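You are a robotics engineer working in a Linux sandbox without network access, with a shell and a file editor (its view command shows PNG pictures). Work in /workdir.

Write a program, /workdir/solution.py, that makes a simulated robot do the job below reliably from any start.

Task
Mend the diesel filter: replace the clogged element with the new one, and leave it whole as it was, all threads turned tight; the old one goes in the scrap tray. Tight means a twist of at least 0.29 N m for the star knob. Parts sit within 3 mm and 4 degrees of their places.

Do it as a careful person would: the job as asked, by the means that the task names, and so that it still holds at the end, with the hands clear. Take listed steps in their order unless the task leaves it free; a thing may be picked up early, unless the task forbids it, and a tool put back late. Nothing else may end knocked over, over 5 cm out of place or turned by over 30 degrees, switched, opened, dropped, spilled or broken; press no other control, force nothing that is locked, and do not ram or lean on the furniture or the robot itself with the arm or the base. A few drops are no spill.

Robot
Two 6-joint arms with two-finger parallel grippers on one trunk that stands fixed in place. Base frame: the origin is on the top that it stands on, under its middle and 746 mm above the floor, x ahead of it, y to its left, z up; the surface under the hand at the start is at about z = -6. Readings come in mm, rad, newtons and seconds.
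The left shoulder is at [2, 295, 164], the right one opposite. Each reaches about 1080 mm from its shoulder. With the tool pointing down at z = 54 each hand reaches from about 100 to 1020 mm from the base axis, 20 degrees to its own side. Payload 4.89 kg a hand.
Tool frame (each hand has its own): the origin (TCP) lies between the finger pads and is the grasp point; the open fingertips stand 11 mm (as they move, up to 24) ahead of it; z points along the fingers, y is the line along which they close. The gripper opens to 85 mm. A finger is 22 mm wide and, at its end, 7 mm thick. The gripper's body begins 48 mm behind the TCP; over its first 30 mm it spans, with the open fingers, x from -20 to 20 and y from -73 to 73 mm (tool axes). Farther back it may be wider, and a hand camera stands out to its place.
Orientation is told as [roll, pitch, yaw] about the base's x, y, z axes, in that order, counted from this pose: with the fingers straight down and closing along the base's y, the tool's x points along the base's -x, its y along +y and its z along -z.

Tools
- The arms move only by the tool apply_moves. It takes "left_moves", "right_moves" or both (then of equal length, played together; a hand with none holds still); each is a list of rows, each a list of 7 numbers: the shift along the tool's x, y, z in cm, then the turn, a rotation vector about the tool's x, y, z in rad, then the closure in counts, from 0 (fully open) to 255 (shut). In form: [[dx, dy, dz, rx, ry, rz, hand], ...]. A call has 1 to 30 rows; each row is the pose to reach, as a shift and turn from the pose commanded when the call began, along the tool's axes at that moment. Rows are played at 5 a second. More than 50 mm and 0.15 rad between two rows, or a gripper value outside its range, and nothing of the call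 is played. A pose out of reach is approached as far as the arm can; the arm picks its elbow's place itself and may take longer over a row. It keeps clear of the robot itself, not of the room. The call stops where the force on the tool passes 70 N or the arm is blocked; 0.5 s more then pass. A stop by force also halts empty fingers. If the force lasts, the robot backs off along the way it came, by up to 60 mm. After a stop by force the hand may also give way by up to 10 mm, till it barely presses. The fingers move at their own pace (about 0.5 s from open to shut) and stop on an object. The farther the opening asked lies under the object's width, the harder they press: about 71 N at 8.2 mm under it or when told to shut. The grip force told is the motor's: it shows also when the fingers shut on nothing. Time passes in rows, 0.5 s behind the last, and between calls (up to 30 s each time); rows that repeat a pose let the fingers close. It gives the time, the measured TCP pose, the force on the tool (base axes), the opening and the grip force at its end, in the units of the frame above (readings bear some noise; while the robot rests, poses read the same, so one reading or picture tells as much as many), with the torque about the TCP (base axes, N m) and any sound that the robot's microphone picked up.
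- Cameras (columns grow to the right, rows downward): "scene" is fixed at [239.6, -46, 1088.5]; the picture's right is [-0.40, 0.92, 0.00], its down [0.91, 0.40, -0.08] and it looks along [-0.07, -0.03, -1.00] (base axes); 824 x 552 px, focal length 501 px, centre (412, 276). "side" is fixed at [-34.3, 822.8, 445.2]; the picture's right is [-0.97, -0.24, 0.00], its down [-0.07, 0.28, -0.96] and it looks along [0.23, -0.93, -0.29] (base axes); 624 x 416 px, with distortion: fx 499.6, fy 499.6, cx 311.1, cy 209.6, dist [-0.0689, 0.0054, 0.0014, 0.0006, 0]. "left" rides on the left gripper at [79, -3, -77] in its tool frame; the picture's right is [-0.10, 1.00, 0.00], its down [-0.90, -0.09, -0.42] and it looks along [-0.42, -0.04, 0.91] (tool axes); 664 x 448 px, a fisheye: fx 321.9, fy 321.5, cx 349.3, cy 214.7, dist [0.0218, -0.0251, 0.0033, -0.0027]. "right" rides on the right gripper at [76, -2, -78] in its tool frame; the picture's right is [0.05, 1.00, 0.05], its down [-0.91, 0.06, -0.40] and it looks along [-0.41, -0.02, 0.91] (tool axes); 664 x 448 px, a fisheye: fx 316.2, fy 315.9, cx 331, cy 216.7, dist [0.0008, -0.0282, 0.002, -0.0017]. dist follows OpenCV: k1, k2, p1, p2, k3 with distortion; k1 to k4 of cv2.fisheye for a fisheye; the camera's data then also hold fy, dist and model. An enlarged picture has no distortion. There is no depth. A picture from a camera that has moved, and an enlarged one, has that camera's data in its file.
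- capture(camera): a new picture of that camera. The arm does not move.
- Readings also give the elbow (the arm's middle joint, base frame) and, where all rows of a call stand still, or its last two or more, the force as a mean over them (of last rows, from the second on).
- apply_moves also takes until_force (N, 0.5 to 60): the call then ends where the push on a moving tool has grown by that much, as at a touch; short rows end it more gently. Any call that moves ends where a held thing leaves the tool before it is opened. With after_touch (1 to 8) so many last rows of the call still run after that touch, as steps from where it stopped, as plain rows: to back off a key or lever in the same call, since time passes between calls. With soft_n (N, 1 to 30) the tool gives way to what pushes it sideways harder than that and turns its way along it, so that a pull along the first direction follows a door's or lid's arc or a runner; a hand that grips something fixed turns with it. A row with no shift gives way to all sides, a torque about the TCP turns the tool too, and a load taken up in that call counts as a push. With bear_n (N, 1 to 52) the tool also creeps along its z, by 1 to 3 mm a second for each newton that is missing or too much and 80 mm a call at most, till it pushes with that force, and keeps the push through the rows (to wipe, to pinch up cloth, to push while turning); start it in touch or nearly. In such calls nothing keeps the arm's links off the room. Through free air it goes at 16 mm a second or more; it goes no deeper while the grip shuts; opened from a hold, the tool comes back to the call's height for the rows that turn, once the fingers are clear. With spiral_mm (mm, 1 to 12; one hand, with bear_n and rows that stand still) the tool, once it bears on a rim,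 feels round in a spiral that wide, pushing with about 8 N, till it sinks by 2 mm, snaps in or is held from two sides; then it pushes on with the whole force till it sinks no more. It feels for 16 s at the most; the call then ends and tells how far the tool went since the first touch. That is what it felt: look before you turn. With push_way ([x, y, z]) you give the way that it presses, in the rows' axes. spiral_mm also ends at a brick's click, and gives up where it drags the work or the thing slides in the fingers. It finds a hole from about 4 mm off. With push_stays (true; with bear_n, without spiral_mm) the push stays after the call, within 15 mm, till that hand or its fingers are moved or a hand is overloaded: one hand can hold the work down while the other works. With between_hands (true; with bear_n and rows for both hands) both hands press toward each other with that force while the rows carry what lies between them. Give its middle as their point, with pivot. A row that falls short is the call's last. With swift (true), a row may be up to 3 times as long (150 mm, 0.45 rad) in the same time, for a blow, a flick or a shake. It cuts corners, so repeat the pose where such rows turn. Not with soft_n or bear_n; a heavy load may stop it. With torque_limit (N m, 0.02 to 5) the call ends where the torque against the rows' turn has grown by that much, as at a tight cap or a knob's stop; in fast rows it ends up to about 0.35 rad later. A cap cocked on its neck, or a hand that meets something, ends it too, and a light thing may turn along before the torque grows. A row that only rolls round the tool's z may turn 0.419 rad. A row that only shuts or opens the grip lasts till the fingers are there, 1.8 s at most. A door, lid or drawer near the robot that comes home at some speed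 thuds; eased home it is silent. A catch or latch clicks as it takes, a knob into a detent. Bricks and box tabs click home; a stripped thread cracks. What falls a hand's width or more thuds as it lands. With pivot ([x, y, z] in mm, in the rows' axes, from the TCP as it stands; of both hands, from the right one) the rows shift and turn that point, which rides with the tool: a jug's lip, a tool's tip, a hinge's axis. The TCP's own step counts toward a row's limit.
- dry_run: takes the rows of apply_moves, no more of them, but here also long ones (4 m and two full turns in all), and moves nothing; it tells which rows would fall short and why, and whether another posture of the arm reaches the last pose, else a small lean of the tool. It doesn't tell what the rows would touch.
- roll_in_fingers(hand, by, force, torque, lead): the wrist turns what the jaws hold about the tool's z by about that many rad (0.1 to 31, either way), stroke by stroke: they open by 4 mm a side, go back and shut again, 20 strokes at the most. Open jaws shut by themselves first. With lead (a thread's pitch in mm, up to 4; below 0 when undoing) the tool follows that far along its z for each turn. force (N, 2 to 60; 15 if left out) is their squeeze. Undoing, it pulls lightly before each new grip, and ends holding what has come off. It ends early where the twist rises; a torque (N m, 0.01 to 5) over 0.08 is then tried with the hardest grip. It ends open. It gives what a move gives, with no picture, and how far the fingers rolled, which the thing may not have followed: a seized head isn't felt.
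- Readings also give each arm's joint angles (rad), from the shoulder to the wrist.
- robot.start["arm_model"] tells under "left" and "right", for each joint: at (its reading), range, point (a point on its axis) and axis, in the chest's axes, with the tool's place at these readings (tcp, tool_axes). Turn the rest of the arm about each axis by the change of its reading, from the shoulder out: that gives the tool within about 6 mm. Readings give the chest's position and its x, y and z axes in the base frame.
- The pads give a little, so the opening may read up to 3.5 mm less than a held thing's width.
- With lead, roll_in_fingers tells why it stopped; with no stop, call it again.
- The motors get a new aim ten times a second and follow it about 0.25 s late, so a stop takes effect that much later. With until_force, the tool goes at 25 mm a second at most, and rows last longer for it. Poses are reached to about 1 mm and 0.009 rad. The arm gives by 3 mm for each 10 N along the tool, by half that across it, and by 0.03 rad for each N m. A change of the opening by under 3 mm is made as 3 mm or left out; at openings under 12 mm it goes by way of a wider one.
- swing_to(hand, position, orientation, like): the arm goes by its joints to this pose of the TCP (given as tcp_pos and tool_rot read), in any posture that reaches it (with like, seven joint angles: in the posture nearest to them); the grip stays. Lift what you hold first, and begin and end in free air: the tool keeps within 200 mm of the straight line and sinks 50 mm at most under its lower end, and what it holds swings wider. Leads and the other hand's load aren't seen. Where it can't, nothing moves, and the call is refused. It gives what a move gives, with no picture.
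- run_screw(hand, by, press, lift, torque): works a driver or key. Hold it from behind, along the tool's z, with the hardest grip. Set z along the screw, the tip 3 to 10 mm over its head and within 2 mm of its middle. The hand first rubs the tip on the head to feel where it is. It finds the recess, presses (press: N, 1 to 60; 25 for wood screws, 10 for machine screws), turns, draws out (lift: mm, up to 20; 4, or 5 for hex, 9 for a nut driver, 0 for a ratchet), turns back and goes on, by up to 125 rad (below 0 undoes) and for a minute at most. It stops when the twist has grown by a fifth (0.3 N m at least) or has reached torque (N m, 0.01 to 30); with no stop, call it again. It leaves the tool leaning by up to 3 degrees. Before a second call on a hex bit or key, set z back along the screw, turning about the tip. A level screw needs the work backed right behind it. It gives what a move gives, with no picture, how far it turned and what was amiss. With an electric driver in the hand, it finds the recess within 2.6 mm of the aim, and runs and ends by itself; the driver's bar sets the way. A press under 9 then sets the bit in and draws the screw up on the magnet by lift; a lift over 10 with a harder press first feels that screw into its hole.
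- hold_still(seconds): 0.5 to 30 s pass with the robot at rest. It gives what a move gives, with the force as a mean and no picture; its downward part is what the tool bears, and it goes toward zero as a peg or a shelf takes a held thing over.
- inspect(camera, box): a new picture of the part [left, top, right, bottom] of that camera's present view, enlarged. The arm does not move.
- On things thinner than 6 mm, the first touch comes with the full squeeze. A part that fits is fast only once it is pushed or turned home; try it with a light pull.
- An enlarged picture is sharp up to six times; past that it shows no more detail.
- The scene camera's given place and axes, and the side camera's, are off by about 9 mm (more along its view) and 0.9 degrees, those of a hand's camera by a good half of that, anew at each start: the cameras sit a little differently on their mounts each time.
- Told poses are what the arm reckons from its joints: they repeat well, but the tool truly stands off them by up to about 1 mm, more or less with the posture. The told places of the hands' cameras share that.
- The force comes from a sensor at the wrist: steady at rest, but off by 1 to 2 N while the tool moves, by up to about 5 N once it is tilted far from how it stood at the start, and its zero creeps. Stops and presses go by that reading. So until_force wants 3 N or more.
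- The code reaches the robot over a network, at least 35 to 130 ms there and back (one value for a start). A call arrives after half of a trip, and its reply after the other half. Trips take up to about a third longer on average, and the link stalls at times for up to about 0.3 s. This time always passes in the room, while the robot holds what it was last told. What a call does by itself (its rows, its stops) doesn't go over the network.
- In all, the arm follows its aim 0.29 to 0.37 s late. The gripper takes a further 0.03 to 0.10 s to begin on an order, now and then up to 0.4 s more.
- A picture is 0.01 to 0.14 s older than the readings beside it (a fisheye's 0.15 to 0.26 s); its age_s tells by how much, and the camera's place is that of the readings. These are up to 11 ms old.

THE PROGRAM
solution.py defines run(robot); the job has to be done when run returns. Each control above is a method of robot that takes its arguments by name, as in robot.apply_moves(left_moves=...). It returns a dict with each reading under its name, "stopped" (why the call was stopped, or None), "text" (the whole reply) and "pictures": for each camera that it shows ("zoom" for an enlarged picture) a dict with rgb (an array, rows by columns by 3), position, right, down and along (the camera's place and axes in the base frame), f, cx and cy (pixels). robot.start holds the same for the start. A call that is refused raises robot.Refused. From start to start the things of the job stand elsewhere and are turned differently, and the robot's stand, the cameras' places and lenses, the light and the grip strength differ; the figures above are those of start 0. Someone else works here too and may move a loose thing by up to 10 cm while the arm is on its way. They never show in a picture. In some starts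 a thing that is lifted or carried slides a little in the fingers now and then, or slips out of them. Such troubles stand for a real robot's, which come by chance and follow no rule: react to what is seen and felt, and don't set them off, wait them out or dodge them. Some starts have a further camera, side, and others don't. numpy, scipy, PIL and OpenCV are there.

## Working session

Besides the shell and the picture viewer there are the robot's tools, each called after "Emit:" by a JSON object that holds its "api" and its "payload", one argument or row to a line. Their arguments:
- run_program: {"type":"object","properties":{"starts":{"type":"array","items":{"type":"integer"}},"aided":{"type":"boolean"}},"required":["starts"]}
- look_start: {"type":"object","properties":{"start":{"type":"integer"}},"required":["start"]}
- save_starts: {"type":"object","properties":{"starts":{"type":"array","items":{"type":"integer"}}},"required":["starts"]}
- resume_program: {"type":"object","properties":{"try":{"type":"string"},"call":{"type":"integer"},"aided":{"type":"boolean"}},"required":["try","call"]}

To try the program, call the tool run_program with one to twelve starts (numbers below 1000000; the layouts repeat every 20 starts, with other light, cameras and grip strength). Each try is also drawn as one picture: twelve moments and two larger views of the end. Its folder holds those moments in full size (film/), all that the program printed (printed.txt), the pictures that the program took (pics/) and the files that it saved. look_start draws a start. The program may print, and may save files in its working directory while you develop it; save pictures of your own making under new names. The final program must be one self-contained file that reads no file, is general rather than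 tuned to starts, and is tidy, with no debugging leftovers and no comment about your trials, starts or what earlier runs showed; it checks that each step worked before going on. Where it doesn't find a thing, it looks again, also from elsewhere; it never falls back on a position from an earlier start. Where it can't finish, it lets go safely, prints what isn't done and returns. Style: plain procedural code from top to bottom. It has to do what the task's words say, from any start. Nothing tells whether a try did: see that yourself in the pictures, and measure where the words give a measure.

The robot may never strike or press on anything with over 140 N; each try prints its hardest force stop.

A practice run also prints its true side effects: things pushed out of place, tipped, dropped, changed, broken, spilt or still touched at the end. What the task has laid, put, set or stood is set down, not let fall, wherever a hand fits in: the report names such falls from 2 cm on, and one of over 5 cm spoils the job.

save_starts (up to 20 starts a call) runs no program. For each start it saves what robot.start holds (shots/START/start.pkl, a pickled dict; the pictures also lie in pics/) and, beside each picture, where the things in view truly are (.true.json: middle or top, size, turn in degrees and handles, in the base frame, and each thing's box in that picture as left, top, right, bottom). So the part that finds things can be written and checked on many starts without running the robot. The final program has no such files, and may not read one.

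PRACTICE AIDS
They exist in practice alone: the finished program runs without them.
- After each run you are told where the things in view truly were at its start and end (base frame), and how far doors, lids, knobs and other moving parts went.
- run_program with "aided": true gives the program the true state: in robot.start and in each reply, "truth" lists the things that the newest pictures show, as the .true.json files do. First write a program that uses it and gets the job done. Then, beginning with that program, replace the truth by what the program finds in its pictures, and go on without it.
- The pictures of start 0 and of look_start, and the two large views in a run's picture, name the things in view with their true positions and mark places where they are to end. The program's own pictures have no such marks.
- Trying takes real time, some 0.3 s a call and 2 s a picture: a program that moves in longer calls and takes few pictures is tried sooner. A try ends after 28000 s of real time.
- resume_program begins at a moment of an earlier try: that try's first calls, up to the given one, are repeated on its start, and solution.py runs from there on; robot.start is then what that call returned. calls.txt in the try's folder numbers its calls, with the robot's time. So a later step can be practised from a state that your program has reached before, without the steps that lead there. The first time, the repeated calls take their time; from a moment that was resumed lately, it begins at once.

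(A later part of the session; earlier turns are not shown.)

View /workdir/runs/034_start76/film.png

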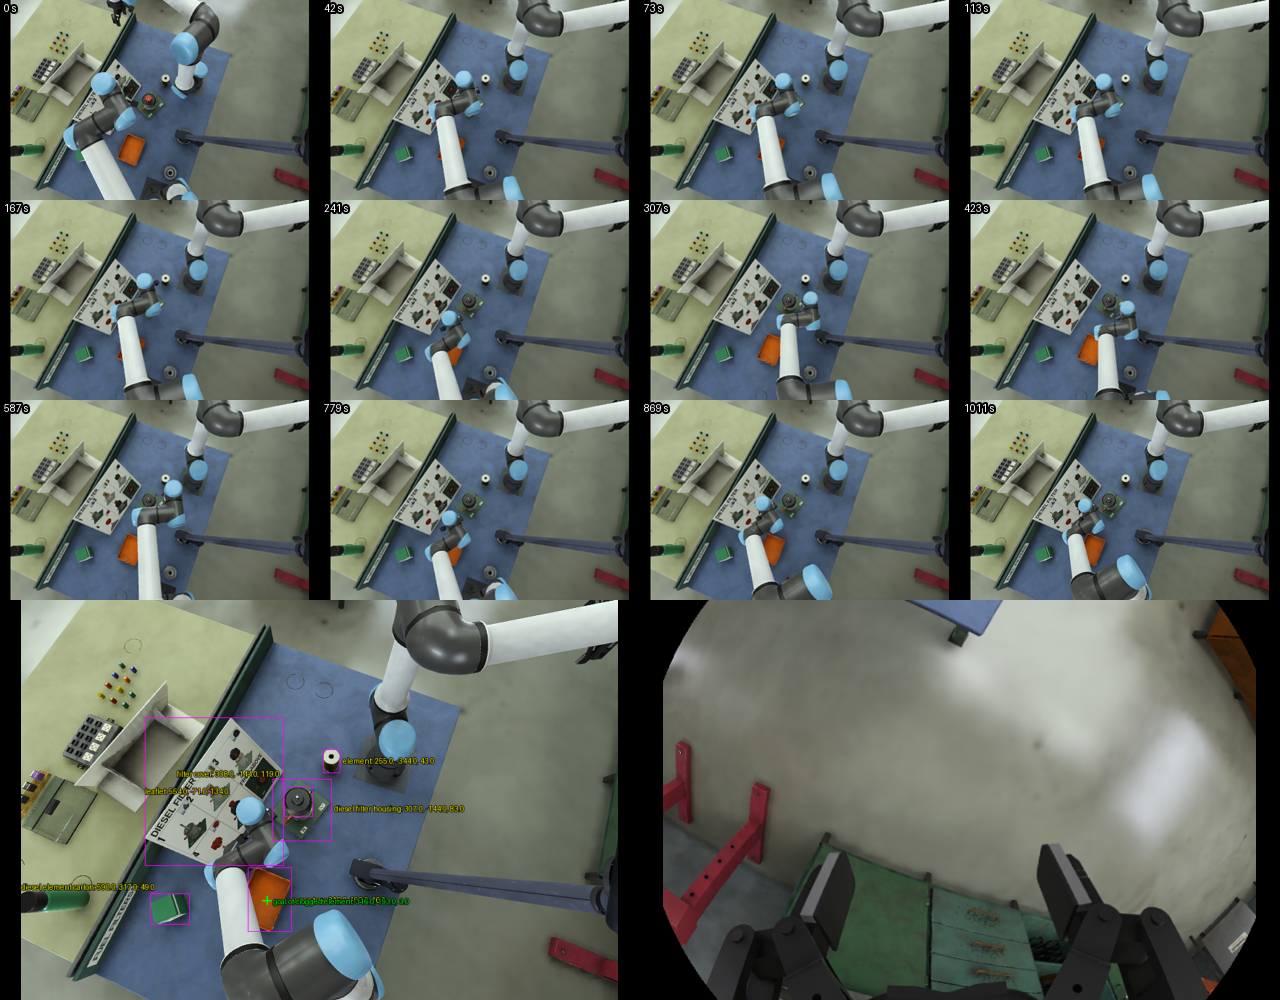

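```bash
cd /workdir && wc -l src/*.py && cat dev/build.sh dev/go.sh dev/ed.py && cat src/10_shapes.py src/20_vision.py
```

```text
  191 src/10_shapes.py
  324 src/20_vision.py
  157 src/30_motion.py
  307 src/40_finding.py
  498 src/50_handling.py
 1477 total
#!/bin/bash
# build.sh final | dev [run call] ; EXTRA=file adds an experiment
cd /workdir
cat src/*.py > solution.py
if [ "$1" = dev ]; then
  [ -n "$EXTRA" ] && cat $EXTRA >> solution.py
  cat dev/tail.py >> solution.py
  if [ -n "$2" ]; then echo "_REPLAY = ('$2', $3)" >> solution.py; else echo "_REPLAY = None" >> solution.py; fi
fi
python3 -c "import ast;ast.parse(open('solution.py').read())" && wc -l solution.py
cd /workdir; cat dev/resume.py dev/x.py > dev/xx.py; EXTRA=dev/xx.py dev/build.sh dev
import re
def sub(file, old, new, n=1):
    p = '/workdir/' + file; s = open(p).read()
    assert s.count(old) >= 1 and (n is None or s.count(old) == n), (file, s.count(old), old[:70])
    open(p, 'w').write(s.replace(old, new))
def func(file, name, new):
    """replace (or delete) a top-level function"""
    p = '/workdir/' + file; s = open(p).read()
    m = re.search(r'^def %s\(.*?(?=^\S|\Z)' % name, s[0:], re.S | re.M) and re.search(r'^def %s\([^\n]*\n(?:[ \t][^\n]*\n|\n)*' % name, s, re.M)
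    assert m, name
    open(p, 'w').write(s[:m.start()] + (new.strip('\n') + '\n\n\n' if new else '') + s[m.end():])
A, B, C, D, E = ('src/10_shapes.py', 'src/20_vision.py', 'src/30_motion.py', 'src/40_finding.py', 'src/50_handling.py')
"""Replace the diesel filter's element.

The knob and the cover are taken off and laid aside, the clogged element goes
to the scrap tray, and the new element, the cover and the knob go on in turn.
Things are found by fitting their outlines to the hand camera's pictures.
Lengths are in mm, angles in rad, in the base frame unless said otherwise.
"""
import cv2
import numpy as np
from scipy.optimize import least_squares
from scipy.spatial.transform import Rotation

X, Y, Z = np.eye(3)
UPRIGHT = np.eye(3)
LOBE = 2 * np.pi / 7

# What the program has learnt so far about the robot and the work.
S = {}


class Failed(Exception):
    """A step cannot be finished."""


def turned(vector):
    return Rotation.from_rotvec(vector).as_matrix()


def turn_of(matrix):
    return Rotation.from_matrix(matrix).as_rotvec()


def length(v):
    return np.linalg.norm(v, axis=-1)


def unit(v):
    return v / (length(v)[..., None] + 1e-9)


def wrapped(angle, period=2 * np.pi):
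    return (angle + period / 2) % period - period / 2


def toward(angle):
    return np.stack([np.cos(angle), np.sin(angle), 0 * angle], -1)


def bearing(v):
    return np.arctan2(v[1], v[0])


def at_height(p, z):
    return np.array([p[0], p[1], z])


def grid(xs, ys, zs):
    return np.stack(np.meshgrid(xs, ys, zs, indexing='ij'), -1).astype(float)


# ---------------------------------------------------------------- shapes
# A shape stands on its origin with its axis along z, at nominal size.
#   edges: rows of point and tangent
#   solids: rows of lower z, upper z, lower radius, upper radius, bore radius
#   spots: rows of point, outward normal and colour

TABLE, WARM, RED, GOLD, BRASS, LIGHT, DULL, GREY, DARK, OTHER = range(10)


def ring(radius, z):
    a = np.linspace(0, 2 * np.pi, int(np.clip(1.3 * radius, 12, 48)), endpoint=False)
    return np.hstack([radius * toward(a) + z * Z, toward(a + np.pi / 2)])


def line(a, b, n):
    t = (np.arange(n)[:, None] + 1) / (n + 1)
    return np.hstack([a + t * (b - a), np.tile(unit(b - a), (n, 1))])


def star(radius, z):
    rows = []
    for k in range(7):
        corners = [(radius - dent) * toward(a + k * LOBE) + z * Z
                   for dent, a in ((0, 0.091), (3.9, 0.370), (3.9, 0.527), (0, 0.807))]
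        rows += [line(a, b, n) for a, b, n in zip(corners, corners[1:], (3, 1, 3))]
    return np.vstack(rows)


def ridges(radius, z0, z1):
    tips = radius * toward(LOBE * np.arange(7))
    return np.vstack([line(tip + z0 * Z, tip + z1 * Z, 2) for tip in tips])


def spots(radius, z, facing, colour):
    """Spots round a ring that face up (1), down (-1) or outward (0)."""
    out = toward(np.linspace(0, 2 * np.pi, 10, endpoint=False))
    normal = out * (facing == 0) + facing * Z
    return np.hstack([radius * out + z * Z, normal, np.full((10, 1), colour)])


def make_shape(edges, solids, spot_rows, symmetry=0.0):
    solids = np.array(solids, float)
    return {'edges': np.vstack(edges), 'solids': solids, 'spots': np.vstack(spot_rows),
            'height': solids[:, 1].max(), 'radius': solids[:, 2:4].max(), 'symmetry': symmetry}


def element_shape(cap, paper):
    ends = [spots(radius, z, facing, colour) for z, facing in ((84, 1), (0, -1))
            for radius, colour in ((4, DARK), (14, cap), (23, cap))]
    return make_shape(
        [ring(27.8, 83.3), ring(27.9, 80.8), ring(8.8, 83.3), ring(27.5, 0), ring(8.8, 0)],
        [(0, 83.3, 27, 27, 0)], ends + [spots(27, z, 0, paper) for z in (15, 42, 68)])


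SHAPES = {
    'housing': make_shape(
        [ring(34.4, 94.4), ring(44.6, 87.3), ring(3, 161)],
        [(83, 87, 44.4, 44.4, 34.5), (87, 94, 39, 38, 34.7), (35, 161, 3, 3, 0)],
        [spots(41, 90, 1, GREY), spots(22, 93, 1, GREY), spots(60, 8, 1, OTHER)]),
    'old element': element_shape(DULL, DARK),
    'new element': element_shape(LIGHT, GOLD),
    'cover': make_shape(
        [ring(44.6, 0.5), ring(43.6, 32.9), ring(37.75, 39.8), ring(19.85, 39.8),
         ring(17.2, 56.3), ring(4.15, 55.8)],
        [(0, 32.9, 44.6, 43.7, 0), (32.9, 39.8, 43.6, 37.7, 0), (39.8, 55.8, 17.8, 17.2, 0)],
        [spots(11, 55.5, 1, GREY), spots(26, 39.5, 1, GREY), spots(39, 39.5, 1, GREY),
         spots(44, 12, 0, GREY), spots(15, 0, -1, GREY), spots(38, 0, -1, GREY)]),
    'knob': make_shape(
        [star(20.45, 23.8), star(21.1, 9), ridges(20.8, 9, 23.8),
         ring(4.3, 23.2), ring(9.8, 0), ring(5, 0)],
        [(0, 9, 10, 10, 0), (9, 23.8, 17.6, 17.6, 0)],
        [spots(radius, 23.8, 1, RED) for radius in (6.5, 8.5, 15)]
        + [spots(17, 15, 0, RED), spots(16, 9, -1, RED), spots(7, 0, -1, BRASS)], LOBE),
}

# Height of each part's foot over the housing's foot when it is in place.
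SEATS = {'housing': 0.0, 'old element': 34.0, 'new element': 34.0, 'cover': 86.5, 'knob': 142.3}


def stacked(names, shown=None):
    """One shape for the housing with these parts in their seats, of which some are looked for."""
    names = ['housing'] + names
    shown = shown or [name for name in names if name != 'knob']
    solids = np.vstack([SHAPES[n]['solids'] + SEATS[n] * np.array([1, 1, 0, 0, 0]) for n in names])
    edges = [SHAPES[n]['edges'] + [0, 0, SEATS[n], 0, 0, 0] for n in shown]
    rows = np.vstack([SHAPES[n]['spots'] + [0, 0, SEATS[n], 0, 0, 0, 0] for n in shown])
    in_sight = ~shadowed(solids, rows[:, :3] + 2 * rows[:, 3:6], 1000 * Z)
    return make_shape(edges, solids, [rows[in_sight]], LOBE if 'knob' in shown else 0.0)


def to_middle(shape, R):
    """The way from a shape's origin to its middle."""
    return R[:, 2] * shape['height'] * S['scale'] / 2


def underside(shape, R):
    """How far a shape's lowest point lies under its origin."""
    z, radius = shape['solids'][:, :2], shape['solids'][:, 2:4]
    return S['scale'] * (radius * length(R[:2, 2]) - z * R[2, 2]).max()


def over_table(shape, p, R):
    """How far a shape's lowest point lies over the table."""
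    return p[2] - underside(shape, R) - S['table']


def shadowed(solids, points, eye):
    """Which points the solids hide from the eye (all in the shape's frame)."""
    steps = np.concatenate([np.arange(1.5, 20, 1.5), np.arange(20, 130, 4)])
    rays = points[:, None] + unit(eye - points)[:, None] * steps[:, None]
    radius, z = length(rays[..., :2]), rays[..., 2]
    hit = np.zeros(len(points), bool)
    for z0, z1, r0, r1, bore in solids:
        outer = r0 + (r1 - r0) * (z - z0) / (z1 - z0)
        hit |= ((z > z0) & (z < z1) & (radius < outer - 0.05) & (radius >= bore)).any(1)
    return hit


def outline(shape, p, R, eye):
    """The edges and side contours of a shape that show from the eye."""
    eye = (eye - p) @ R / S['scale']
    rows = [shape['edges']]
    for z0, z1, r0, r1, _ in shape['solids']:
        if z1 - z0 > 20 and 10 < r0 < length(eye[:2]) - 25:
            for side in (-1, 1):
                out = toward(bearing(eye) + side * np.arccos(r0 / length(eye[:2])))
                rows.append(line(r0 * out + z0 * Z, r1 * out + z1 * Z, int((z1 - z0) / 6)))
    rows = np.vstack(rows)
    return rows[~shadowed(shape['solids'], rows[:, :3], eye)]


# ---------------------------------------------------------------- pictures

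def project(view, points):
    """Pixels of points in a fisheye picture; far outside it if out of sight."""
    q = (points - view['eye']) @ view['axes'].T
    r = np.hypot(q[..., 0], q[..., 1]) + 1e-9
    t = np.arctan2(r, q[..., 2])
    k1, k2, k3, k4 = view['dist']
    t2 = t * t
    bent = np.where(t < 1.4, t * (1 + t2 * (k1 + t2 * (k2 + t2 * (k3 + t2 * k4)))), 2 * t)
    return view['centre'] + view['focal'] * q[..., :2] * (bent / r)[..., None]


def lookup(image, pixels, *channel):
    u = np.clip(np.rint(pixels[..., 0]).astype(int), 0, image.shape[1] - 1)
    v = np.clip(np.rint(pixels[..., 1]).astype(int), 0, image.shape[0] - 1)
    return image[(v, u, *channel)]


def camera_of(picture, fix):
    """The camera's geometry with a fix: shift, turn and change of focal length."""
    axes = np.array([picture['right'], picture['down'], picture['along']])
    return {'eye': picture['position'] + fix[:3] @ axes, 'axes': turned(fix[3:6]).T @ axes,
            'focal': np.array([picture['f'], picture['fy']]) * (1 + fix[6]),
            'centre': np.array([picture['cx'], picture['cy']]), 'dist': picture['dist']}


def tip_reach(width):
    """How far the fingertips stand ahead of the TCP at this opening."""
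    return 24 - 13 * (max(width, 0) / 85) ** 2.7


def blank_out(view, points):
    hull = cv2.convexHull(project(view, points.reshape(-1, 3)).astype(np.int32))
    cv2.fillConvexPoly(view['seen'], hull, 0)
    cv2.polylines(view['seen'], [hull], True, 0, 5)


def ramp(value, low, high):
    return np.clip((value - low) / (high - low), 0, 1)


def colour_maps(image, seen):
    """How well each pixel fits each colour, judged against the blue table, and its hue."""
    r, g, b = np.moveaxis(cv2.GaussianBlur(image, (0, 0), 1.0), 2, 0)
    total = r + g + b + 12
    blue, green = (b - r) / total, (2 * g - r - b) / total
    lit = (seen > 0) & (total > 100)
    table = lit & (blue >= np.percentile(blue[lit], 60))
    warm = np.median(blue[table]) - blue
    green_off = np.abs(green - np.median(green[table]))
    bright = total / np.median(total[table])
    hue = (g - b) / (np.maximum(r - b, 0) + 4)
    is_table = ramp(np.abs(warm), 0.075, 0.045) * ramp(green_off, 0.10, 0.06) * ramp(bright, 0.2, 0.35)
    vivid = ramp(-blue, 0.10, 0.20) * ramp(warm, 0.22, 0.32)
    reddish = ramp(warm, 0.18, 0.26) * ramp((r - g) / total, 0.06, 0.11) * ramp(hue, 0.6, 0.45)
    red = reddish * ramp(hue - S['knob hue'], 0.16, 0.09)
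    gold = vivid * ramp(hue, 0.3, 0.45)
    grey = (1 - is_table) * (1 - vivid) * ramp(green - np.median(green[table]), 0.14, 0.06)
    light = (1 - is_table) * (1 - vivid + gold) * ramp(bright, 0.8, 1.05)
    dull, dark = (1 - is_table) * ramp(bright, 1.15, 0.9), ramp(bright, 0.65, 0.4)
    return np.stack([is_table, np.maximum(reddish, gold), red, gold, np.maximum(gold, light),
                     light, dull, grey, dark, 1 - is_table], -1), hue


def edge_directions(image):
    """Cosine and sine of twice the edge normal's angle, fading out at the noise level."""
    gx, gy = cv2.Sobel(image, -1, 1, 0) / 8, cv2.Sobel(image, -1, 0, 1) / 8
    xx, xy, yy = (cv2.GaussianBlur((a * b).sum(2), (0, 0), 0.8)
                  for a, b in ((gx, gx), (gx, gy), (gy, gy)))
    noise = float(np.median(xx + yy)) + 0.05
    return np.stack([xx - yy, 2 * xy], -1) / (xx + yy + 3 * noise)[..., None], np.sqrt(noise)


def make_view(picture, fix, tcp, tool, width):
    view = camera_of(picture, fix)
    image = cv2.GaussianBlur(picture['rgb'].astype(np.float32), (0, 0), 0.8)
    v, u = np.indices(image.shape[:2])
    in_circle = length(np.stack([u, v], -1) - view['centre']) < 0.475 * image.shape[1]
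    view['seen'] = np.pad(in_circle[3:-3, 3:-3], 3).astype(np.uint8)
    tip, half = tip_reach(width), width / 2
    for side in (-1, 1):
        for xs, ys, zs in (((-11, 11), (half + 0.5, half + 8), (tip - 40, tip)),
                           ((-15, 15), (half - 2, half + 26), (tip - 66, tip - 40)),
                           ((-20, 20), (0, half + 30), (-70, tip - 66))):
            box = grid(np.linspace(*xs, 3), side * np.linspace(*ys, 4), np.linspace(*zs, 4))
            blank_out(view, tcp + box @ tool.T)
    view['directions'], view['noise'] = edge_directions(image)
    view['colours'], view['hue'] = colour_maps(image, view['seen'])
    return {**view, 'picture': picture, 'image': image}


# ---------------------------------------------------------------- fitting

def placed(rows, p, R):
    """Points and directions of a shape's rows at a pose."""
    return p + S['scale'] * rows[:, :3] @ R.T, rows[:, 3:6] @ R.T


def pixels_and_normals(view, points, tangents):
    pixels = project(view, points)
    along = unit(project(view, points + 0.3 * tangents) - pixels)
    return pixels, along[:, ::-1] * [1, -1]


def seen_mean(values, weights, least):
    """Weighted mean that falls off when less than the least weight is in sight."""
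    return (values * weights).sum(-1) / np.maximum(weights.sum(-1), least + 1e-6)


def colour_scores(view, shape, places, R):
    """How well the colours fit the shape at each of the places."""
    points, normals = placed(shape['spots'], places[:, None], R)
    facing = ramp((unit(view['eye'] - points) * normals).sum(-1), 0.15, 0.4)
    pixels = project(view, points)
    fits = lookup(view['colours'], pixels, shape['spots'][:, 6].astype(int))
    return seen_mean(fits, facing * lookup(view['seen'], pixels), 0.6 * facing.sum(-1))


def clear_around(view, shape, places, R):
    """The share of bare table seen round the shape at each of the places."""
    middle = places + to_middle(shape, R)
    size = 1.15 * np.hypot(shape['radius'], shape['height'] / 2) + 4
    radius = size * view['focal'][0] / length(middle - view['eye'])
    circle = toward(np.linspace(0, 2 * np.pi, 12, endpoint=False))[:, :2]
    pixels = project(view, middle)[:, None] + radius[:, None, None] * circle
    return seen_mean(lookup(view['colours'], pixels, TABLE), lookup(view['seen'], pixels), 4)


def aligned(view, pixels, normals):
    """From -1 to 1: how well the picture's edges at these pixels have these normals."""
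    x, y = normals.T
    return (lookup(view['directions'], pixels) * np.stack([x * x - y * y, 2 * x * y], -1)).sum(-1)


def edge_scores(view, shape, places, R):
    """How well the picture's edges line up with the shape at each of some nearby places."""
    middle = places.mean(0)
    rows = outline(shape, middle, R, view['eye'])
    points, tangents = placed(rows[::1 + len(rows) // 130], middle, R)
    _, normals = pixels_and_normals(view, points, tangents)
    pixels = project(view, points + (places - middle)[:, None])
    return seen_mean(aligned(view, pixels, normals), lookup(view['seen'], pixels), 0.55 * len(points))


def nearest_edges(view, points, tangents, reach):
    """For each outline point the best edge across it: pixel, normal and weight."""
    pixels, normals = pixels_and_normals(view, points, tangents)
    offsets = np.arange(-reach - 1.5, reach + 1.6, 0.5)
    across = pixels[:, None] + normals[:, None] * offsets[:, None]
    along = (normals[:, ::-1] * [1, -1])[:, None]
    profile = sum(cv2.remap(view['image'], (across + k * along).astype(np.float32), None,
                            cv2.INTER_LINEAR, borderMode=cv2.BORDER_REPLICATE)
                  for k in (-1.2, 0, 1.2)) / 3
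    slope = length(profile[:, 2:] - profile[:, :-2])
    before, here, after = slope[:, :-2], slope[:, 1:-1], slope[:, 2:]
    offsets = offsets[2:-2]
    merit = np.sqrt(here) * (here >= before) * (here > after) * np.exp(-0.7 * (offsets / reach) ** 2)
    best = np.arange(len(points)), merit.argmax(1)
    bend = before[best] - 2 * here[best] + after[best] - 1e-6
    shift = offsets[best[1]] + 0.25 * np.clip((before[best] - after[best]) / bend, -1, 1)
    weight = ramp(here[best] / view['noise'], 0.9, 3.0) * (merit[best] > 0) * lookup(view['seen'], pixels)
    return pixels + normals * shift[:, None], normals, weight


def misfit(view, points, edges):
    pixels, normals, weight = edges
    return ((project(view, points) - pixels) * normals).sum(1) * weight


def quality(view, shape, p, R):
    """From 0 to about 0.9: how surely the picture shows the shape at this pose."""
    points, tangents = placed(outline(shape, p, R, view['eye']), p, R)
    pixels, normals, weight = nearest_edges(view, points, tangents, 2.0)
    own = project(view, points)
    fits = ramp(length(pixels - own), 2.0, 1.0) * (weight > 0.15) + aligned(view, own, normals)
    # All directions count alike, so that a few parallel lines do not pass for the shape.
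    extent = 1 - (tangents * unit(points - view['eye'])).sum(1) ** 2
    share = extent / ((normals @ normals.T) ** 4 @ extent + 1e-6)
    edges = seen_mean(fits / 2, share * lookup(view['seen'], own), 0.55 * share.sum())
    return edges * ramp(colour_scores(view, shape, p[None], R)[0], 0.1, 0.7)


def refine(view, shape, p, R, freedom, axes=UPRIGHT):
    """Settle a pose on the picture's edges; freedom is the play along the axes and about them."""
    freedom = np.array(freedom, float)
    top = 2 * to_middle(shape, R)

    def pose(x):
        turn = turned(axes @ (x[3:] * freedom[3:]))
        return p + axes @ (x[:3] * freedom[:3]) + top - turn @ top, turn @ R

    x = np.zeros(6)
    for reach in (3.5, 2.5, 2.0, 1.5):
        rows = outline(shape, *pose(x), view['eye'])
        edges = nearest_edges(view, *placed(rows, *pose(x)), reach)
        x = least_squares(lambda y: np.append(misfit(view, placed(rows, *pose(y))[0], edges), y),
                          x, loss='soft_l1', f_scale=0.6, max_nfev=8).x
    return pose(x)


def best_of(view, shape, poses, shifts):
    """Of these poses, each moved by each of the shifts, the one that lines up best."""
    tries = []
    for p, R in poses:
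        scores = edge_scores(view, shape, p + shifts, R)
        tries.append((scores.max(), p + shifts[scores.argmax()], R))
    return max(tries, key=lambda t: t[0])[1:]


def spins(shape):
    """Turns about a shape's axis that give all its looks."""
    angles = np.linspace(-0.5, 0.5, 10 if shape['symmetry'] else 1, endpoint=False)
    return [turned(angle * shape['symmetry'] * Z) for angle in angles]


def settle(view, shape, p, R, span, play):
    """The best upright pose within a span sideways and a play in height."""
    ray = p + 2 * to_middle(shape, R) - view['eye']
    step = 2.0 * max(length(ray), 90) / view['focal'][0]
    offsets = np.linspace(-span, span, 2 * int(span / step) + 3)
    shifts = grid(offsets, offsets, [0]).reshape(-1, 3)
    if play > 1:
        depths = np.linspace(-3 * play, 3 * play, 2 * int(play / step) + 3)
        p, R = best_of(view, shape, [(p + d * unit(ray), R) for d in depths], shifts)
    p, R = best_of(view, shape, [(p, R @ A) for A in spins(shape)], shifts)
    p, R = refine(view, shape, p, R, [4, 4, play, 0, 0, 0.2 if shape['symmetry'] else 0])
    return quality(view, shape, p, R), p, R


def search(view, shape, centre, span, R=UPRIGHT, play=0.3):
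    """Likely poses of an upright shape within a span of the centre, at its height, best first."""
    step = shape['radius'] / 7
    offsets = np.arange(-span, span + step, step)
    places = centre + grid(offsets, offsets, [0]).reshape(-1, 3)
    pixels = project(view, places + to_middle(shape, R))
    places = places[(lookup(view['colours'], pixels, TABLE) < 0.7) & (lookup(view['seen'], pixels) > 0)]
    scores = colour_scores(view, shape, places, R) * (0.7 + 0.3 * clear_around(view, shape, places, R))
    found = []
    while len(found) < 8 and scores.max(initial=0) > 0.42 and all(f[0] < 0.75 for f in found):
        p = places[scores.argmax()]
        found.append(settle(view, shape, p, R, 2.2 * step, play))
        scores[length(places - p) < 3 * step] = 0
    return sorted(found, key=lambda f: -f[0])


def climb(view, shape, poses):
    """Improve rough poses in ever finer steps, dropping the worse ones; give the best and its quality."""
    size = np.hypot(shape['radius'], shape['height'] / 2)
    size_px = size * view['focal'][0] / length(poses[0][0] - view['eye'])
    for step in (0.2, 0.14, 0.1, 0.07, 0.05, 0.035):
        soft = {**view, 'directions': cv2.GaussianBlur(view['directions'], (0, 0), 0.3 * step * size_px)}
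        offsets = np.linspace(-0.9, 0.9, 7) * step * size
        shifts, ranked = grid(offsets, offsets, [0]).reshape(-1, 3), []
        for p, R in poses:
            for turns in (spins(shape), [turned(k * step * X) for k in (0, -1, 1)],
                          [turned(k * step * Y) for k in (0, -1, 1)]):
                middle = p + to_middle(shape, R)
                p, R = best_of(soft, shape, [(middle - to_middle(shape, R @ A), R @ A) for A in turns], shifts)
            p, R = best_of(soft, shape, [(p + k * step * (middle - view['eye']), R) for k in (0, -0.3, 0.3)], shifts)
            ranked.append((edge_scores(soft, shape, p[None], R)[0] * colour_scores(view, shape, p[None], R)[0], p, R))
        poses = [r[1:] for r in sorted(ranked, key=lambda r: -r[0])[:max(len(ranked) // 2, 4)]]
    return max((come_to_rest(view, shape, *pose) for pose in poses), key=lambda f: f[0])


def come_to_rest(view, shape, p, R):
    """Settle a pose in all its freedom: on the table, unless its size shows that it lies on the filter."""
    p, R = refine(view, shape, p, R, [4, 4, 4, 0.1, 0.1, 0.1])
    ray, lift = p - view['eye'], over_table(shape, p, R)
    if lift < 0.035 * length(ray) or length((p - S['housing'])[:2]) > 120:
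        p, R = refine(view, shape, p - lift * ray / ray[2], R, [4, 4, 0.3, 0.1, 0.1, 0.1])
    return quality(view, shape, p, R) * (over_table(shape, p, R) > -4), p, R


def search_fallen(view, shape, grounds):
    """Likely poses of a shape that rests in any attitude on one of these points, best first."""
    attitudes = [turned(yaw * Z) @ turned(tilt * Y) for tilt in np.linspace(0, np.pi, 9)
                 for yaw in np.linspace(0, 2 * np.pi, 1 + int(13 * np.sin(tilt)), endpoint=False)]
    pixels = project(view, grounds + shape['radius'] * Z)
    alike = lookup(view['colours'], pixels)[:, np.unique(shape['spots'][:, 6]).astype(int)].max(1)
    grounds = grounds[alike * lookup(view['seen'], pixels) > 0.4]
    feet = np.array([grounds - at_height(to_middle(shape, A), -underside(shape, A)) for A in attitudes])
    scores = np.array([colour_scores(view, shape, f, A) for f, A in zip(feet, attitudes)])
    scores *= 0.7 + 0.3 * clear_around(view, shape, grounds, UPRIGHT)
    found = []
    while len(found) < 6 and scores.max(initial=0) > 0.5 and all(f[0] < 0.78 for f in found):
        near = length(grounds - grounds[scores.max(0).argmax()]) < 0.7 * shape['radius']
        seeds = [(f[near][s[near].argmax()], A) for f, s, A in zip(feet, scores, attitudes)
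                 if s[near].max() > 0.75 * scores.max()]
        found.append(climb(view, shape, seeds))
        scores[:, near] = 0
    return sorted(found, key=lambda f: -f[0])


def fit_camera(views, shape, poses):
    """Fit the camera's fix, the shape's pose and the parts' size to several views of it.

    Each view comes with the pose at which the shape appears in it. A knob on top
    of the shape may sit short of tight, so its height is fitted too.
    """
    p, R = poses[0]
    spread = np.array([5, 5, 6, 0.01, 0.01, 0.01, 0.01, 30, 30, 30, 0.3, 0.1, 1])
    rows = [outline(shape, *pose, view['eye']) for view, pose in zip(views, poses)]
    edges = [nearest_edges(view, *placed(r, *pose), 2.5) for view, r, pose in zip(views, rows, poses)]

    def model(x):
        y = x * spread
        A = turned(y[10] * Z) @ R
        cameras = [{**view, **camera_of(view['picture'], y[:7])} for view in views]
        return [(camera, *placed(r * np.repeat([1 + y[11], 1], 3),
                                 p + y[7:10] + y[12] * Z * (r[:, 2:3] > SEATS['knob']), A))
                for camera, r in zip(cameras, rows)]

    def errors(x):
        return np.concatenate([misfit(c, points, e) for (c, points, _), e in zip(model(x), edges)] + [x])

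    x = np.zeros(len(spread))
    for reach in (3.0, 2.5, 2.0, 1.5, 1.5):
        x = least_squares(errors, x, loss='soft_l1', f_scale=0.6, max_nfev=20).x
        edges = [nearest_edges(*fitted, reach) for fitted in model(x)]
    y = x * spread
    return y[:7], p + y[7:10], turned(y[10] * Z) @ R, S['scale'] * (1 + y[11])
```

```bash
cd /workdir && cat src/30_motion.py src/40_finding.py
```

```text
# ---------------------------------------------------------------- moving

DOWN = np.diag([-1.0, 1.0, -1.0])
STILL = np.zeros(6)
MOST_LEAN = 0.4


def reading(name):
    return S['reply'][S['hand'] + '_' + name]


def hand_pose():
    tool = Rotation.from_euler('xyz', reading('tool_rot')).as_matrix() @ DOWN
    return np.array(reading('tcp_pos'), float), tool


def use(hand):
    """Make this the hand that moves, keeping what is known of the other."""
    S['hands'][S['hand']] = {key: S.get(key) for key in ('aim', 'opening', 'held', 'held width', 'in hand')}
    S.update(S['hands'].get(hand, {'aim': None}), hand=hand)
    S['aim'] = S['aim'] or hand_pose()


def held_pose():
    tcp, tool = hand_pose()
    p, R = S['in hand']
    return tcp + tool @ p, tool @ R


def pointing_down(yaw):
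    return turned(yaw * Z) @ DOWN


def yaw_of(tool):
    A = tool @ DOWN
    return np.arctan2(A[1, 0] - A[0, 1], A[0, 0] + A[1, 1])


def heading(p):
    """The hand's yaw over a place when its wrist is in the middle of its range."""
    d = p - S['bases'][S['hand']]
    sideways = 136 if S['hand'] == 'left' else -136
    return bearing(d) + np.arcsin(sideways / max(length(d[:2]), 150))


def play(rows, **options):
    """Play rows of shift and turn at the present opening; tell why they stopped, if they did."""
    closure = int(np.clip(3 * (85 - S['opening']), 0, 255))
    moves = [row + [closure] for row in (np.array(rows) / [10, 10, 10, 1, 1, 1]).tolist()]
    S['reply'] = S['robot'].apply_moves(**{S['hand'] + '_moves': moves}, **options)
    # Rows count from the commanded pose, which the readings show only to the arm's resolution.
    (p, R), (tcp, tool) = S['aim'], hand_pose()
    shift, turn = p + R @ rows[-1][:3] - tcp, turn_of(R @ turned(rows[-1][3:]) @ tool.T)
    S['aim'] = tcp + 0.8 * np.clip(shift, -0.6, 0.6), turned(0.8 * np.clip(turn, -0.005, 0.005)) @ tool
    if S['held'] and reading('width') < S['held width'] - 4:
        name, S['held'] = S['held'], None
        S['places'][name] = held_pose()
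        raise Failed(f'the {name} slipped out of the fingers')
    return S['reply']['stopped']


def set_opening(opening):
    S['opening'] = opening
    play([STILL])


def path(start, end, step):
    """Poses from one pose to another, round the arm's base and within the wrist's range."""
    base, ends = S['bases'][S['hand']], []
    for p, tool in (start, end):
        middle = heading(p - 240 * tool[:, 2])
        yaw = middle + wrapped(yaw_of(tool) - middle)
        lean = turn_of(tool @ pointing_down(yaw).T)
        ends.append(np.array([length((p - base)[:2]), bearing(p - base), p[2], yaw, *lean]))
    change = ends[1] - ends[0]
    way = length(change[:3] * [1, max(ends[0][0], ends[1][0]), 1])
    count = int(max(way / step, (abs(change[3]) + length(change[4:])) / 0.13)) + 1
    return [(at_height(base + e[0] * toward(e[1]), e[2]), turned(e[4:]) @ pointing_down(e[3]))
            for e in np.linspace(*ends, count + 1)[1:]]


def reach(p, tool, step=40, **options):
    """Move toward a pose; tell why the hand stopped on the way, if it did."""
    for _ in range(12):
        tcp, axes = S['aim']
        poses = path((tcp, axes), (p, tool), step)
        rows = [np.append((q - tcp) @ axes, turn_of(axes.T @ A)) for q, A in poses[:23]]
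        stopped = play(rows + rows[-1:], **options)
        if stopped or len(rows) == len(poses):
            return stopped
    return 'out of reach'


def go(p, tool, **options):
    """Move to a pose through free air."""
    stopped = reach(p, tool, **options)
    tcp, axes = hand_pose()
    if stopped or length(tcp - p) > 6 or length(turn_of(axes.T @ tool)) > 0.05:
        raise Failed(f'the hand did not get to {p.round()}: {stopped or "out of reach"}')


def clear_height():
    """The height of the TCP at which the hand and its load pass over the filter."""
    hanging = length(S['in hand'][0]) if S['held'] else 0
    return S['table'] + 175 * S['scale'] + 15 + max(hanging, 24)


def rise():
    tcp, tool = hand_pose()
    if tcp[2] < clear_height() - 3:
        go(at_height(tcp, clear_height()), tool, step=20)


def travel(p, tool):
    """Rise, cross over and come down to a pose, feeling for anything in the way."""
    rise()
    over, height = at_height(p, max(p[2], clear_height())), hand_pose()[0][2]
    if height > over[2] + 80:
        go(at_height(p, min(height, 420)), tool)
    go(over, tool)
    if p[2] < over[2]:
        go(p, tool, until_force=8)


def within_reach(p, hand='left'):
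    """The place nearest to this one that a hand can be held high over."""
    way = at_height(p - S['bases'][hand], 0)
    return p + unit(way) * (np.clip(length(way), 280, 780) - length(way))


def reaches(hand, p):
    return length(within_reach(p, hand) - p) < 55


def stretch_to(p):
    """How far the hand has to lean out to get to a place."""
    return np.clip((length((p - S['bases'][S['hand']])[:2]) - 830) / 240, 0, MOST_LEAN)


def reaching(p, yaw):
    """The hand's attitude over a place: straight down, or leaning out if the place is far."""
    return pointing_down(yaw) @ turned(-stretch_to(p) * np.cos(yaw - heading(p)) * Y)


def swivel(turn, step):
    """Turn the hand about its own axes by a step a row; tell why it stopped, if it did."""
    return play(np.linspace(STILL, np.append([0, 0, 0], turn), int(length(turn) / step) + 2)[1:])


def park():
    """Swing the arm outward and back, out of the other arm's way."""
    tcp, tool = hand_pose()
    go(at_height(tcp, 400), tool)
    aside = at_height(S['bases'][S['hand']] + 500 * toward(2.42 if S['hand'] == 'left' else -2.42), 400)
    go(aside, pointing_down(heading(aside)))


# ---------------------------------------------------------------- finding things

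SURE = 0.6
CELL = 5
CELLS = grid(np.arange(-200, 750, CELL), np.arange(-650, 650, CELL), [0])[:, :, 0]

# Places to overlook the table from: x, y and the wrist's angle.
LOOKOUTS = [(310, 170, 0.0), (300, -50, 0.0), (260, -230, 0.0),
            (390, -160, 0.9), (200, -150, -0.6), (380, 60, -0.9)]


def look():
    picture = S['robot'].capture(camera='left')['pictures']['left']
    return make_view(picture, S['fix'], *hand_pose(), reading('width'))


def look_out(x, y, wrist):
    p = np.array([x, y, 370.0])
    travel(p, pointing_down(heading(p) + wrist))
    return look()


def without_load(view):
    """The view with the held part blanked out."""
    view = {**view, 'seen': view['seen'].copy()}
    if S['held']:
        for z0, z1, r0, r1, _ in SHAPES[S['held']]['solids']:
            blank_out(view, placed(np.vstack([ring(r0 + 3, z0), ring(r1 + 3, z1)]), *held_pose())[0])
    return view


def map_room(views):
    """Map how far each cell of the table is from the nearest thing (below 0 inside it)."""
    bare, seen = 0.0, 0.0
    for view in views:
        pixels = project(view, CELLS + S['table'] * Z)
        sure = lookup(view['seen'], pixels) * (unit(view['eye'] - CELLS)[..., 2] > 0.55)
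        bare, seen = bare + sure * lookup(view['colours'], pixels, TABLE), seen + sure
    free = cv2.medianBlur((bare > 0.4 + 0.15 * seen).astype(np.uint8), 5)
    for name, (p, _) in S['places'].items():
        free[length((CELLS - p)[..., :2]) < SHAPES[name]['radius'] + 25] = 1
    S['room'] = CELL * (cv2.distanceTransform(free, cv2.DIST_L2, 5)
                        - cv2.distanceTransform(1 - free, cv2.DIST_L2, 5))


def middle_of(name):
    p, R = S['places'][name]
    return p + to_middle(SHAPES[name], R)


def mapped_room(points):
    return lookup(S['room'], (points - CELLS[0, 0])[..., 1::-1] / CELL)


def room_at(points, own=None):
    """The distance from places on the table to the nearest thing but the named part."""
    room = mapped_room(points)
    things = [(middle_of(name), SHAPES[name]['radius']) for name in S['places'] if name != own]
    for p, radius in things + [(S['housing'], 85), (S['tray'], 85)]:
        room = np.minimum(room, length((points - p)[..., :2]) - radius)
    return room


def roomy_yaw(p, own):
    """The yaw at which the hand and its camera have the most room over a place."""
    outposts = np.array([[0, 45, 0], [0, -45, 0], [0, 75, 0], [0, -75, 0], [65, 0, 0], [100, 0, 0]])

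    def merit(wrist):
        points = p + outposts @ pointing_down(heading(p) + wrist).T
        to_arms = min(length((points - base)[:, :2]).min() for base in S['bases'].values())
        return (np.minimum(room_at(points, own), 30).mean() + min(to_arms, 170)
                - (2 + 500 * stretch_to(p)) * abs(wrist))

    return heading(p) + max(np.linspace(-2.6, 2.6, 27), key=merit)


def free_spot(own, tried):
    """A bare spot beside the filter that both hands reach, with nothing tall to pass on the way."""
    left, right = (length((CELLS - S['bases'][hand])[..., :2]) for hand in ('left', 'right'))
    way, ahead = length(CELLS - S['housing']), CELLS[..., 0]
    excess = [350 - left, left - 740, 250 - right, way - 270, 170 - ahead, ahead - S['housing'][0] - 90]
    merit = np.minimum(room_at(CELLS, own), 125) - 0.1 * way - np.maximum(excess, 0).sum(0)
    for p in tried:
        merit[length(CELLS - p) < 50] -= 100
    return at_height(CELLS.reshape(-1, 3)[merit.argmax()], S['table'])


def is_bare(view, spot, radius):
    """Whether the view shows nothing but the table within a radius of a spot."""
    pixels = project(view, spot + np.vstack([ring(r, 0) for r in np.arange(5, radius, 5)])[:, :3])
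    return seen_mean(lookup(view['colours'], pixels, OTHER) > 0.9, lookup(view['seen'], pixels), 1) < 0.1


def see_tray(view):
    """Note where the view shows the scrap tray; tell whether it does."""
    pixels = project(view, CELLS + (S['table'] + 30) * Z)
    vivid = lookup(view['colours'], pixels, WARM) * lookup(view['seen'], pixels)
    patches, _ = cv2.findContours(cv2.medianBlur((vivid > 0.5).astype(np.uint8), 3),
                                  cv2.RETR_EXTERNAL, cv2.CHAIN_APPROX_SIMPLE)
    for patch in sorted(patches, key=cv2.contourArea, reverse=True):
        (v, u), sides, _ = cv2.minAreaRect(patch)
        middle = CELLS[0, 0] + [CELL * u, CELL * v, S['table'] + 4]
        if (105 < CELL * min(sides) and CELL * max(sides) < 230 and middle[0] > 50
                and cv2.contourArea(patch) > 0.5 * sides[0] * sides[1]):
            S['tray'] = middle
            return True
    return False


def see_filter(view, stack):
    """Note where the view shows the housing with this stack of parts on it; tell whether it does."""
    view = without_load(view)
    for span in (12, 130):
        for score, p, _ in search(view, stacked(stack), S['housing'], span, play=0)[:1]:
            if score > SURE and shows_top(view, stack, p):
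                S['housing'], S['stack'] = p, stack
                return True
    return False


def shows_top(view, stack, housing):
    """Whether the view shows the uppermost part of a stack in its seat."""
    if 'knob' in stack:
        return bool(see_knob_on_stud(view, housing))
    shape = stacked(stack, stack[-1:])
    return quality(view, shape, *refine(view, shape, housing, UPRIGHT, [1, 1, 0.3, 0, 0, 0])) > SURE


def see_knob_on_stud(view, housing):
    """The knob's pose on the stud, or None if the view does not show it there."""
    shape, seat = SHAPES['knob'], housing + SEATS['knob'] * S['scale'] * Z
    p, R = best_of(view, shape, [(seat, A) for A in spins(shape)], np.arange(-3, 12, 0.5)[:, None] * Z)
    p, R = refine(view, shape, p, R, [0, 0, 2, 0, 0, 0.2])
    loosely = refine(view, shape, p, R, [1, 1, 1, 0.03, 0.03, 0.1])
    return (p, R) if quality(view, shape, *loosely) > 0.5 else None


def landing_places(shape, centre, span):
    """Points near a place where a part may have come down, on the table or on the filter."""
    offsets = np.arange(-span, span + 1, shape['radius'] / 4)
    points = at_height(centre, S['table']) + grid(offsets, offsets, [0]).reshape(-1, 3)
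    on_filter = points[length(points - S['housing']) < 45]
    return np.vstack([points] + [on_filter + z * Z for z in (85, 105, 125)])


def may_lie(name, points):
    """Whether a part may lie at these points; a dark one is not looked for among other things."""
    if name in ('knob', 'new element'):
        return np.ones(points.shape[:-1], bool)
    return ((mapped_room(points) > 0) | (length((points - S['housing'])[..., :2]) < 130)
            | (length((points - S['tray'])[..., :2]) < 110))


def see_loose(view, name, centre, span):
    """Note where the view shows a loose part near a place; tell whether it does."""
    shape = SHAPES[name]
    found = [(score, p, R) for score, p, R in search(view, shape, at_height(centre, S['table']), span)
             if over_table(shape, p, R) > -4 and may_lie(name, p)]
    if 'room' in S and all(f[0] < 0.75 for f in found):
        grounds = landing_places(shape, centre, span)
        # With more freedom a wrong pose fits more easily, so it has to fit better.
        found += [(score - 0.08, p, R)
                  for score, p, R in search_fallen(view, shape, grounds[may_lie(name, grounds)])
                  if may_lie(name, p + to_middle(shape, R))]
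    score, p, R = max(found, key=lambda f: f[0], default=(0, None, None))
    if score > SURE:
        S['places'][name] = p, R
        if 'element' in name and R[2, 2] < 0:
            turn_end_for_end(name)
    return score > SURE


def turn_end_for_end(name):
    """Count an element's other end as its foot."""
    p, R = S['places'][name]
    S['places'][name] = p + 2 * to_middle(SHAPES[name], R), R @ DOWN


def see_held(view):
    """Note how the held part has slid or swung between the pads; tell whether the view shows it."""
    shape, (tcp, tool), (p, R) = SHAPES[S['held']], hand_pose(), held_pose()
    pads = tcp + 12 * tool[:, 2]
    fits = []
    for span, leans in ((3, [0.0]), (14, np.linspace(-0.4, 0.4, 17))):
        offsets = np.arange(-span, span + 0.1, 0.66)
        swings = [turned(lean * tool[:, 1]) for lean in leans]
        pose = best_of(view, shape, [(pads + A @ (p - pads), A @ R) for A in swings],
                       grid(offsets, [-0.7, 0, 0.7], offsets).reshape(-1, 3) @ tool.T)
        pose = refine(view, shape, *pose, [3, 0.5, 3, 0, 0.05 if len(leans) > 1 else 0, 0.03], tool)
        fits.append((quality(view, shape, *pose), *pose))
    slid, swung = fits
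    has_swung = length(swung[2][:, 2] - R[:, 2]) > 0.035 and swung[0] > slid[0]
    score, p, R = swung if has_swung or swung[0] > slid[0] + 0.15 else slid
    if score > 0.5:
        S['in hand'] = (p - tcp) @ tool, tool.T @ R
    return score > 0.5


def seat_of(name):
    return S['housing'] + SEATS[name] * S['scale'] * Z


def look_down_on(p, yaw):
    """Look at a place from just beyond it, where neither fingers nor load hide it."""
    tool = pointing_down(yaw)
    travel(at_height(p - 50 * tool[:, 0], clear_height() + 10), tool)
    return look()


def find_filter():
    """Look at the filter, check the stack of parts on it and give the view."""
    for wrist in (0.0, 0.8, -0.8, 1.6):
        view = look_down_on(S['housing'], heading(S['housing']) + wrist)
        if see_filter(view, S['stack']):
            return view
    raise Failed('the filter is not seen as it should be')


def check_seat(name):
    """After a mishap, see whether a part sits in its seat."""
    S['stack'] = others = [other for other in S['stack'] if other != name]
    S['places'].setdefault(name, (seat_of(name), UPRIGHT))
    for wrist in (0.0, 0.8):
        if see_filter(look_down_on(S['housing'], heading(S['housing']) + wrist), others + [name]):
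            return


def find_tray():
    """Look at the tray from above till it is seen twice in the same place."""
    for lookout in LOOKOUTS:
        before = S['tray']
        if not see_tray(without_load(look_down_on(before, heading(before)))):
            see_tray(without_load(look_out(*lookout)))
        elif length(S['tray'] - before) < 20:
            return
    raise Failed('the scrap tray is not found')


def find_loose(name):
    """Look for a loose part from over its last place, then from elsewhere."""
    if name in S['places']:
        p = within_reach(middle_of(name))
        travel(at_height(p, clear_height() + 10), pointing_down(roomy_yaw(p, name)))
        if see_loose(look(), name, middle_of(name), 140):
            return
    for lookout in LOOKOUTS:
        if see_loose(look_out(*lookout), name, hand_pose()[0], 380):
            p = within_reach(middle_of(name))
            if see_loose(look_down_on(p, heading(p)), name, middle_of(name), 60):
                return
    raise Failed(f'the {name} is not found')


def calibrate(shape, view, pose):
    """Circle over a shape that one view shows, fit the camera to it and give the views and its place."""
    views, poses, (p, R), scale = [view], [pose], pose, S['scale']
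    top = p + shape['height'] * scale * Z
    ray = top - view['eye']
    top = view['eye'] + ray * (S['table'] + shape['height'] * scale - view['eye'][2]) / ray[2]
    for wrist, lean, aim in ((0.0, (0, 0, 0), (0, 0, 130)), (1.2, (0, 0.25, 0), (0, 0, 75)),
                             (1.2, (-0.25, 0, 0), (0, 0, 55)), (0.3, (0, 0, 0), (20, 60, 50)),
                             (-0.3, (0, 0, 0), (20, -60, 50)), (-1.2, (0.25, 0, 0), (0, 0, 55)),
                             (-1.2, (0, -0.25, 0), (0, 0, 55)), (0.0, (0, 0, 0), (0, 0, 35))):
        tool = pointing_down(heading(top) + wrist) @ turned(lean)
        go(top - tool @ aim, tool)
        view = look()
        found = search(view, shape, top - shape['height'] * S['scale'] * Z, 40, R, play=9)
        if found and found[0][0] > 0.5:
            views.append(view)
            poses.append(found[0][1:])
            fix, p, R, scale = fit_camera(views, shape, poses)
            top = p + shape['height'] * scale * Z
    if len(views) < 6:
        raise Failed('the filter is not seen from enough sides')
    S['fix'], S['scale'] = fix, scale
    views = [{**view, **camera_of(view['picture'], fix)} for view in views]
    if min(quality(view, shape, p, R) for view in views[1:]) < 0.45:
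        raise Failed('the views of the filter do not agree')
    return views, p


def survey():
    """Find the filter, the tray and the new element, and map the bare table."""
    shape, views, sightings = stacked(S['stack'], ['housing', 'cover', 'knob']), [], []
    for lookout in LOOKOUTS:
        views.append(look_out(*lookout))
        found = search(views[-1], shape, at_height(hand_pose()[0], S['table']), 330, play=9)
        sightings += [(f[0], views[-1], f[1:]) for f in found if f[0] > 0.55]
        if sightings and len(views) >= 3:
            break
    else:
        raise Failed('the filter is not found')
    close_views, S['housing'] = calibrate(shape, *max(sightings, key=lambda s: s[0])[1:])
    S['table'] = S['housing'][2]
    face, _ = placed(ring(12, SHAPES['knob']['height']), seat_of('knob'), UPRIGHT)
    S['knob hue'] = np.median([lookup(view['hue'], project(view, face)) for view in close_views])
    views = [{**view, **camera_of(view['picture'], S['fix'])} for view in views]
    if not (any(see_tray(view) for view in views + close_views)
            or any(see_tray(look_out(*lookout)) for lookout in LOOKOUTS[::-1])):
        raise Failed('the scrap tray is not found')
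    if not any(see_loose(view, 'new element', view['eye'], 400) for view in views[::-1]):
        find_loose('new element')
    map_room(views + close_views[1:])
    # The roomiest spot is kept for the cover.
    S['places']['cover'] = free_spot('cover', []), UPRIGHT
```

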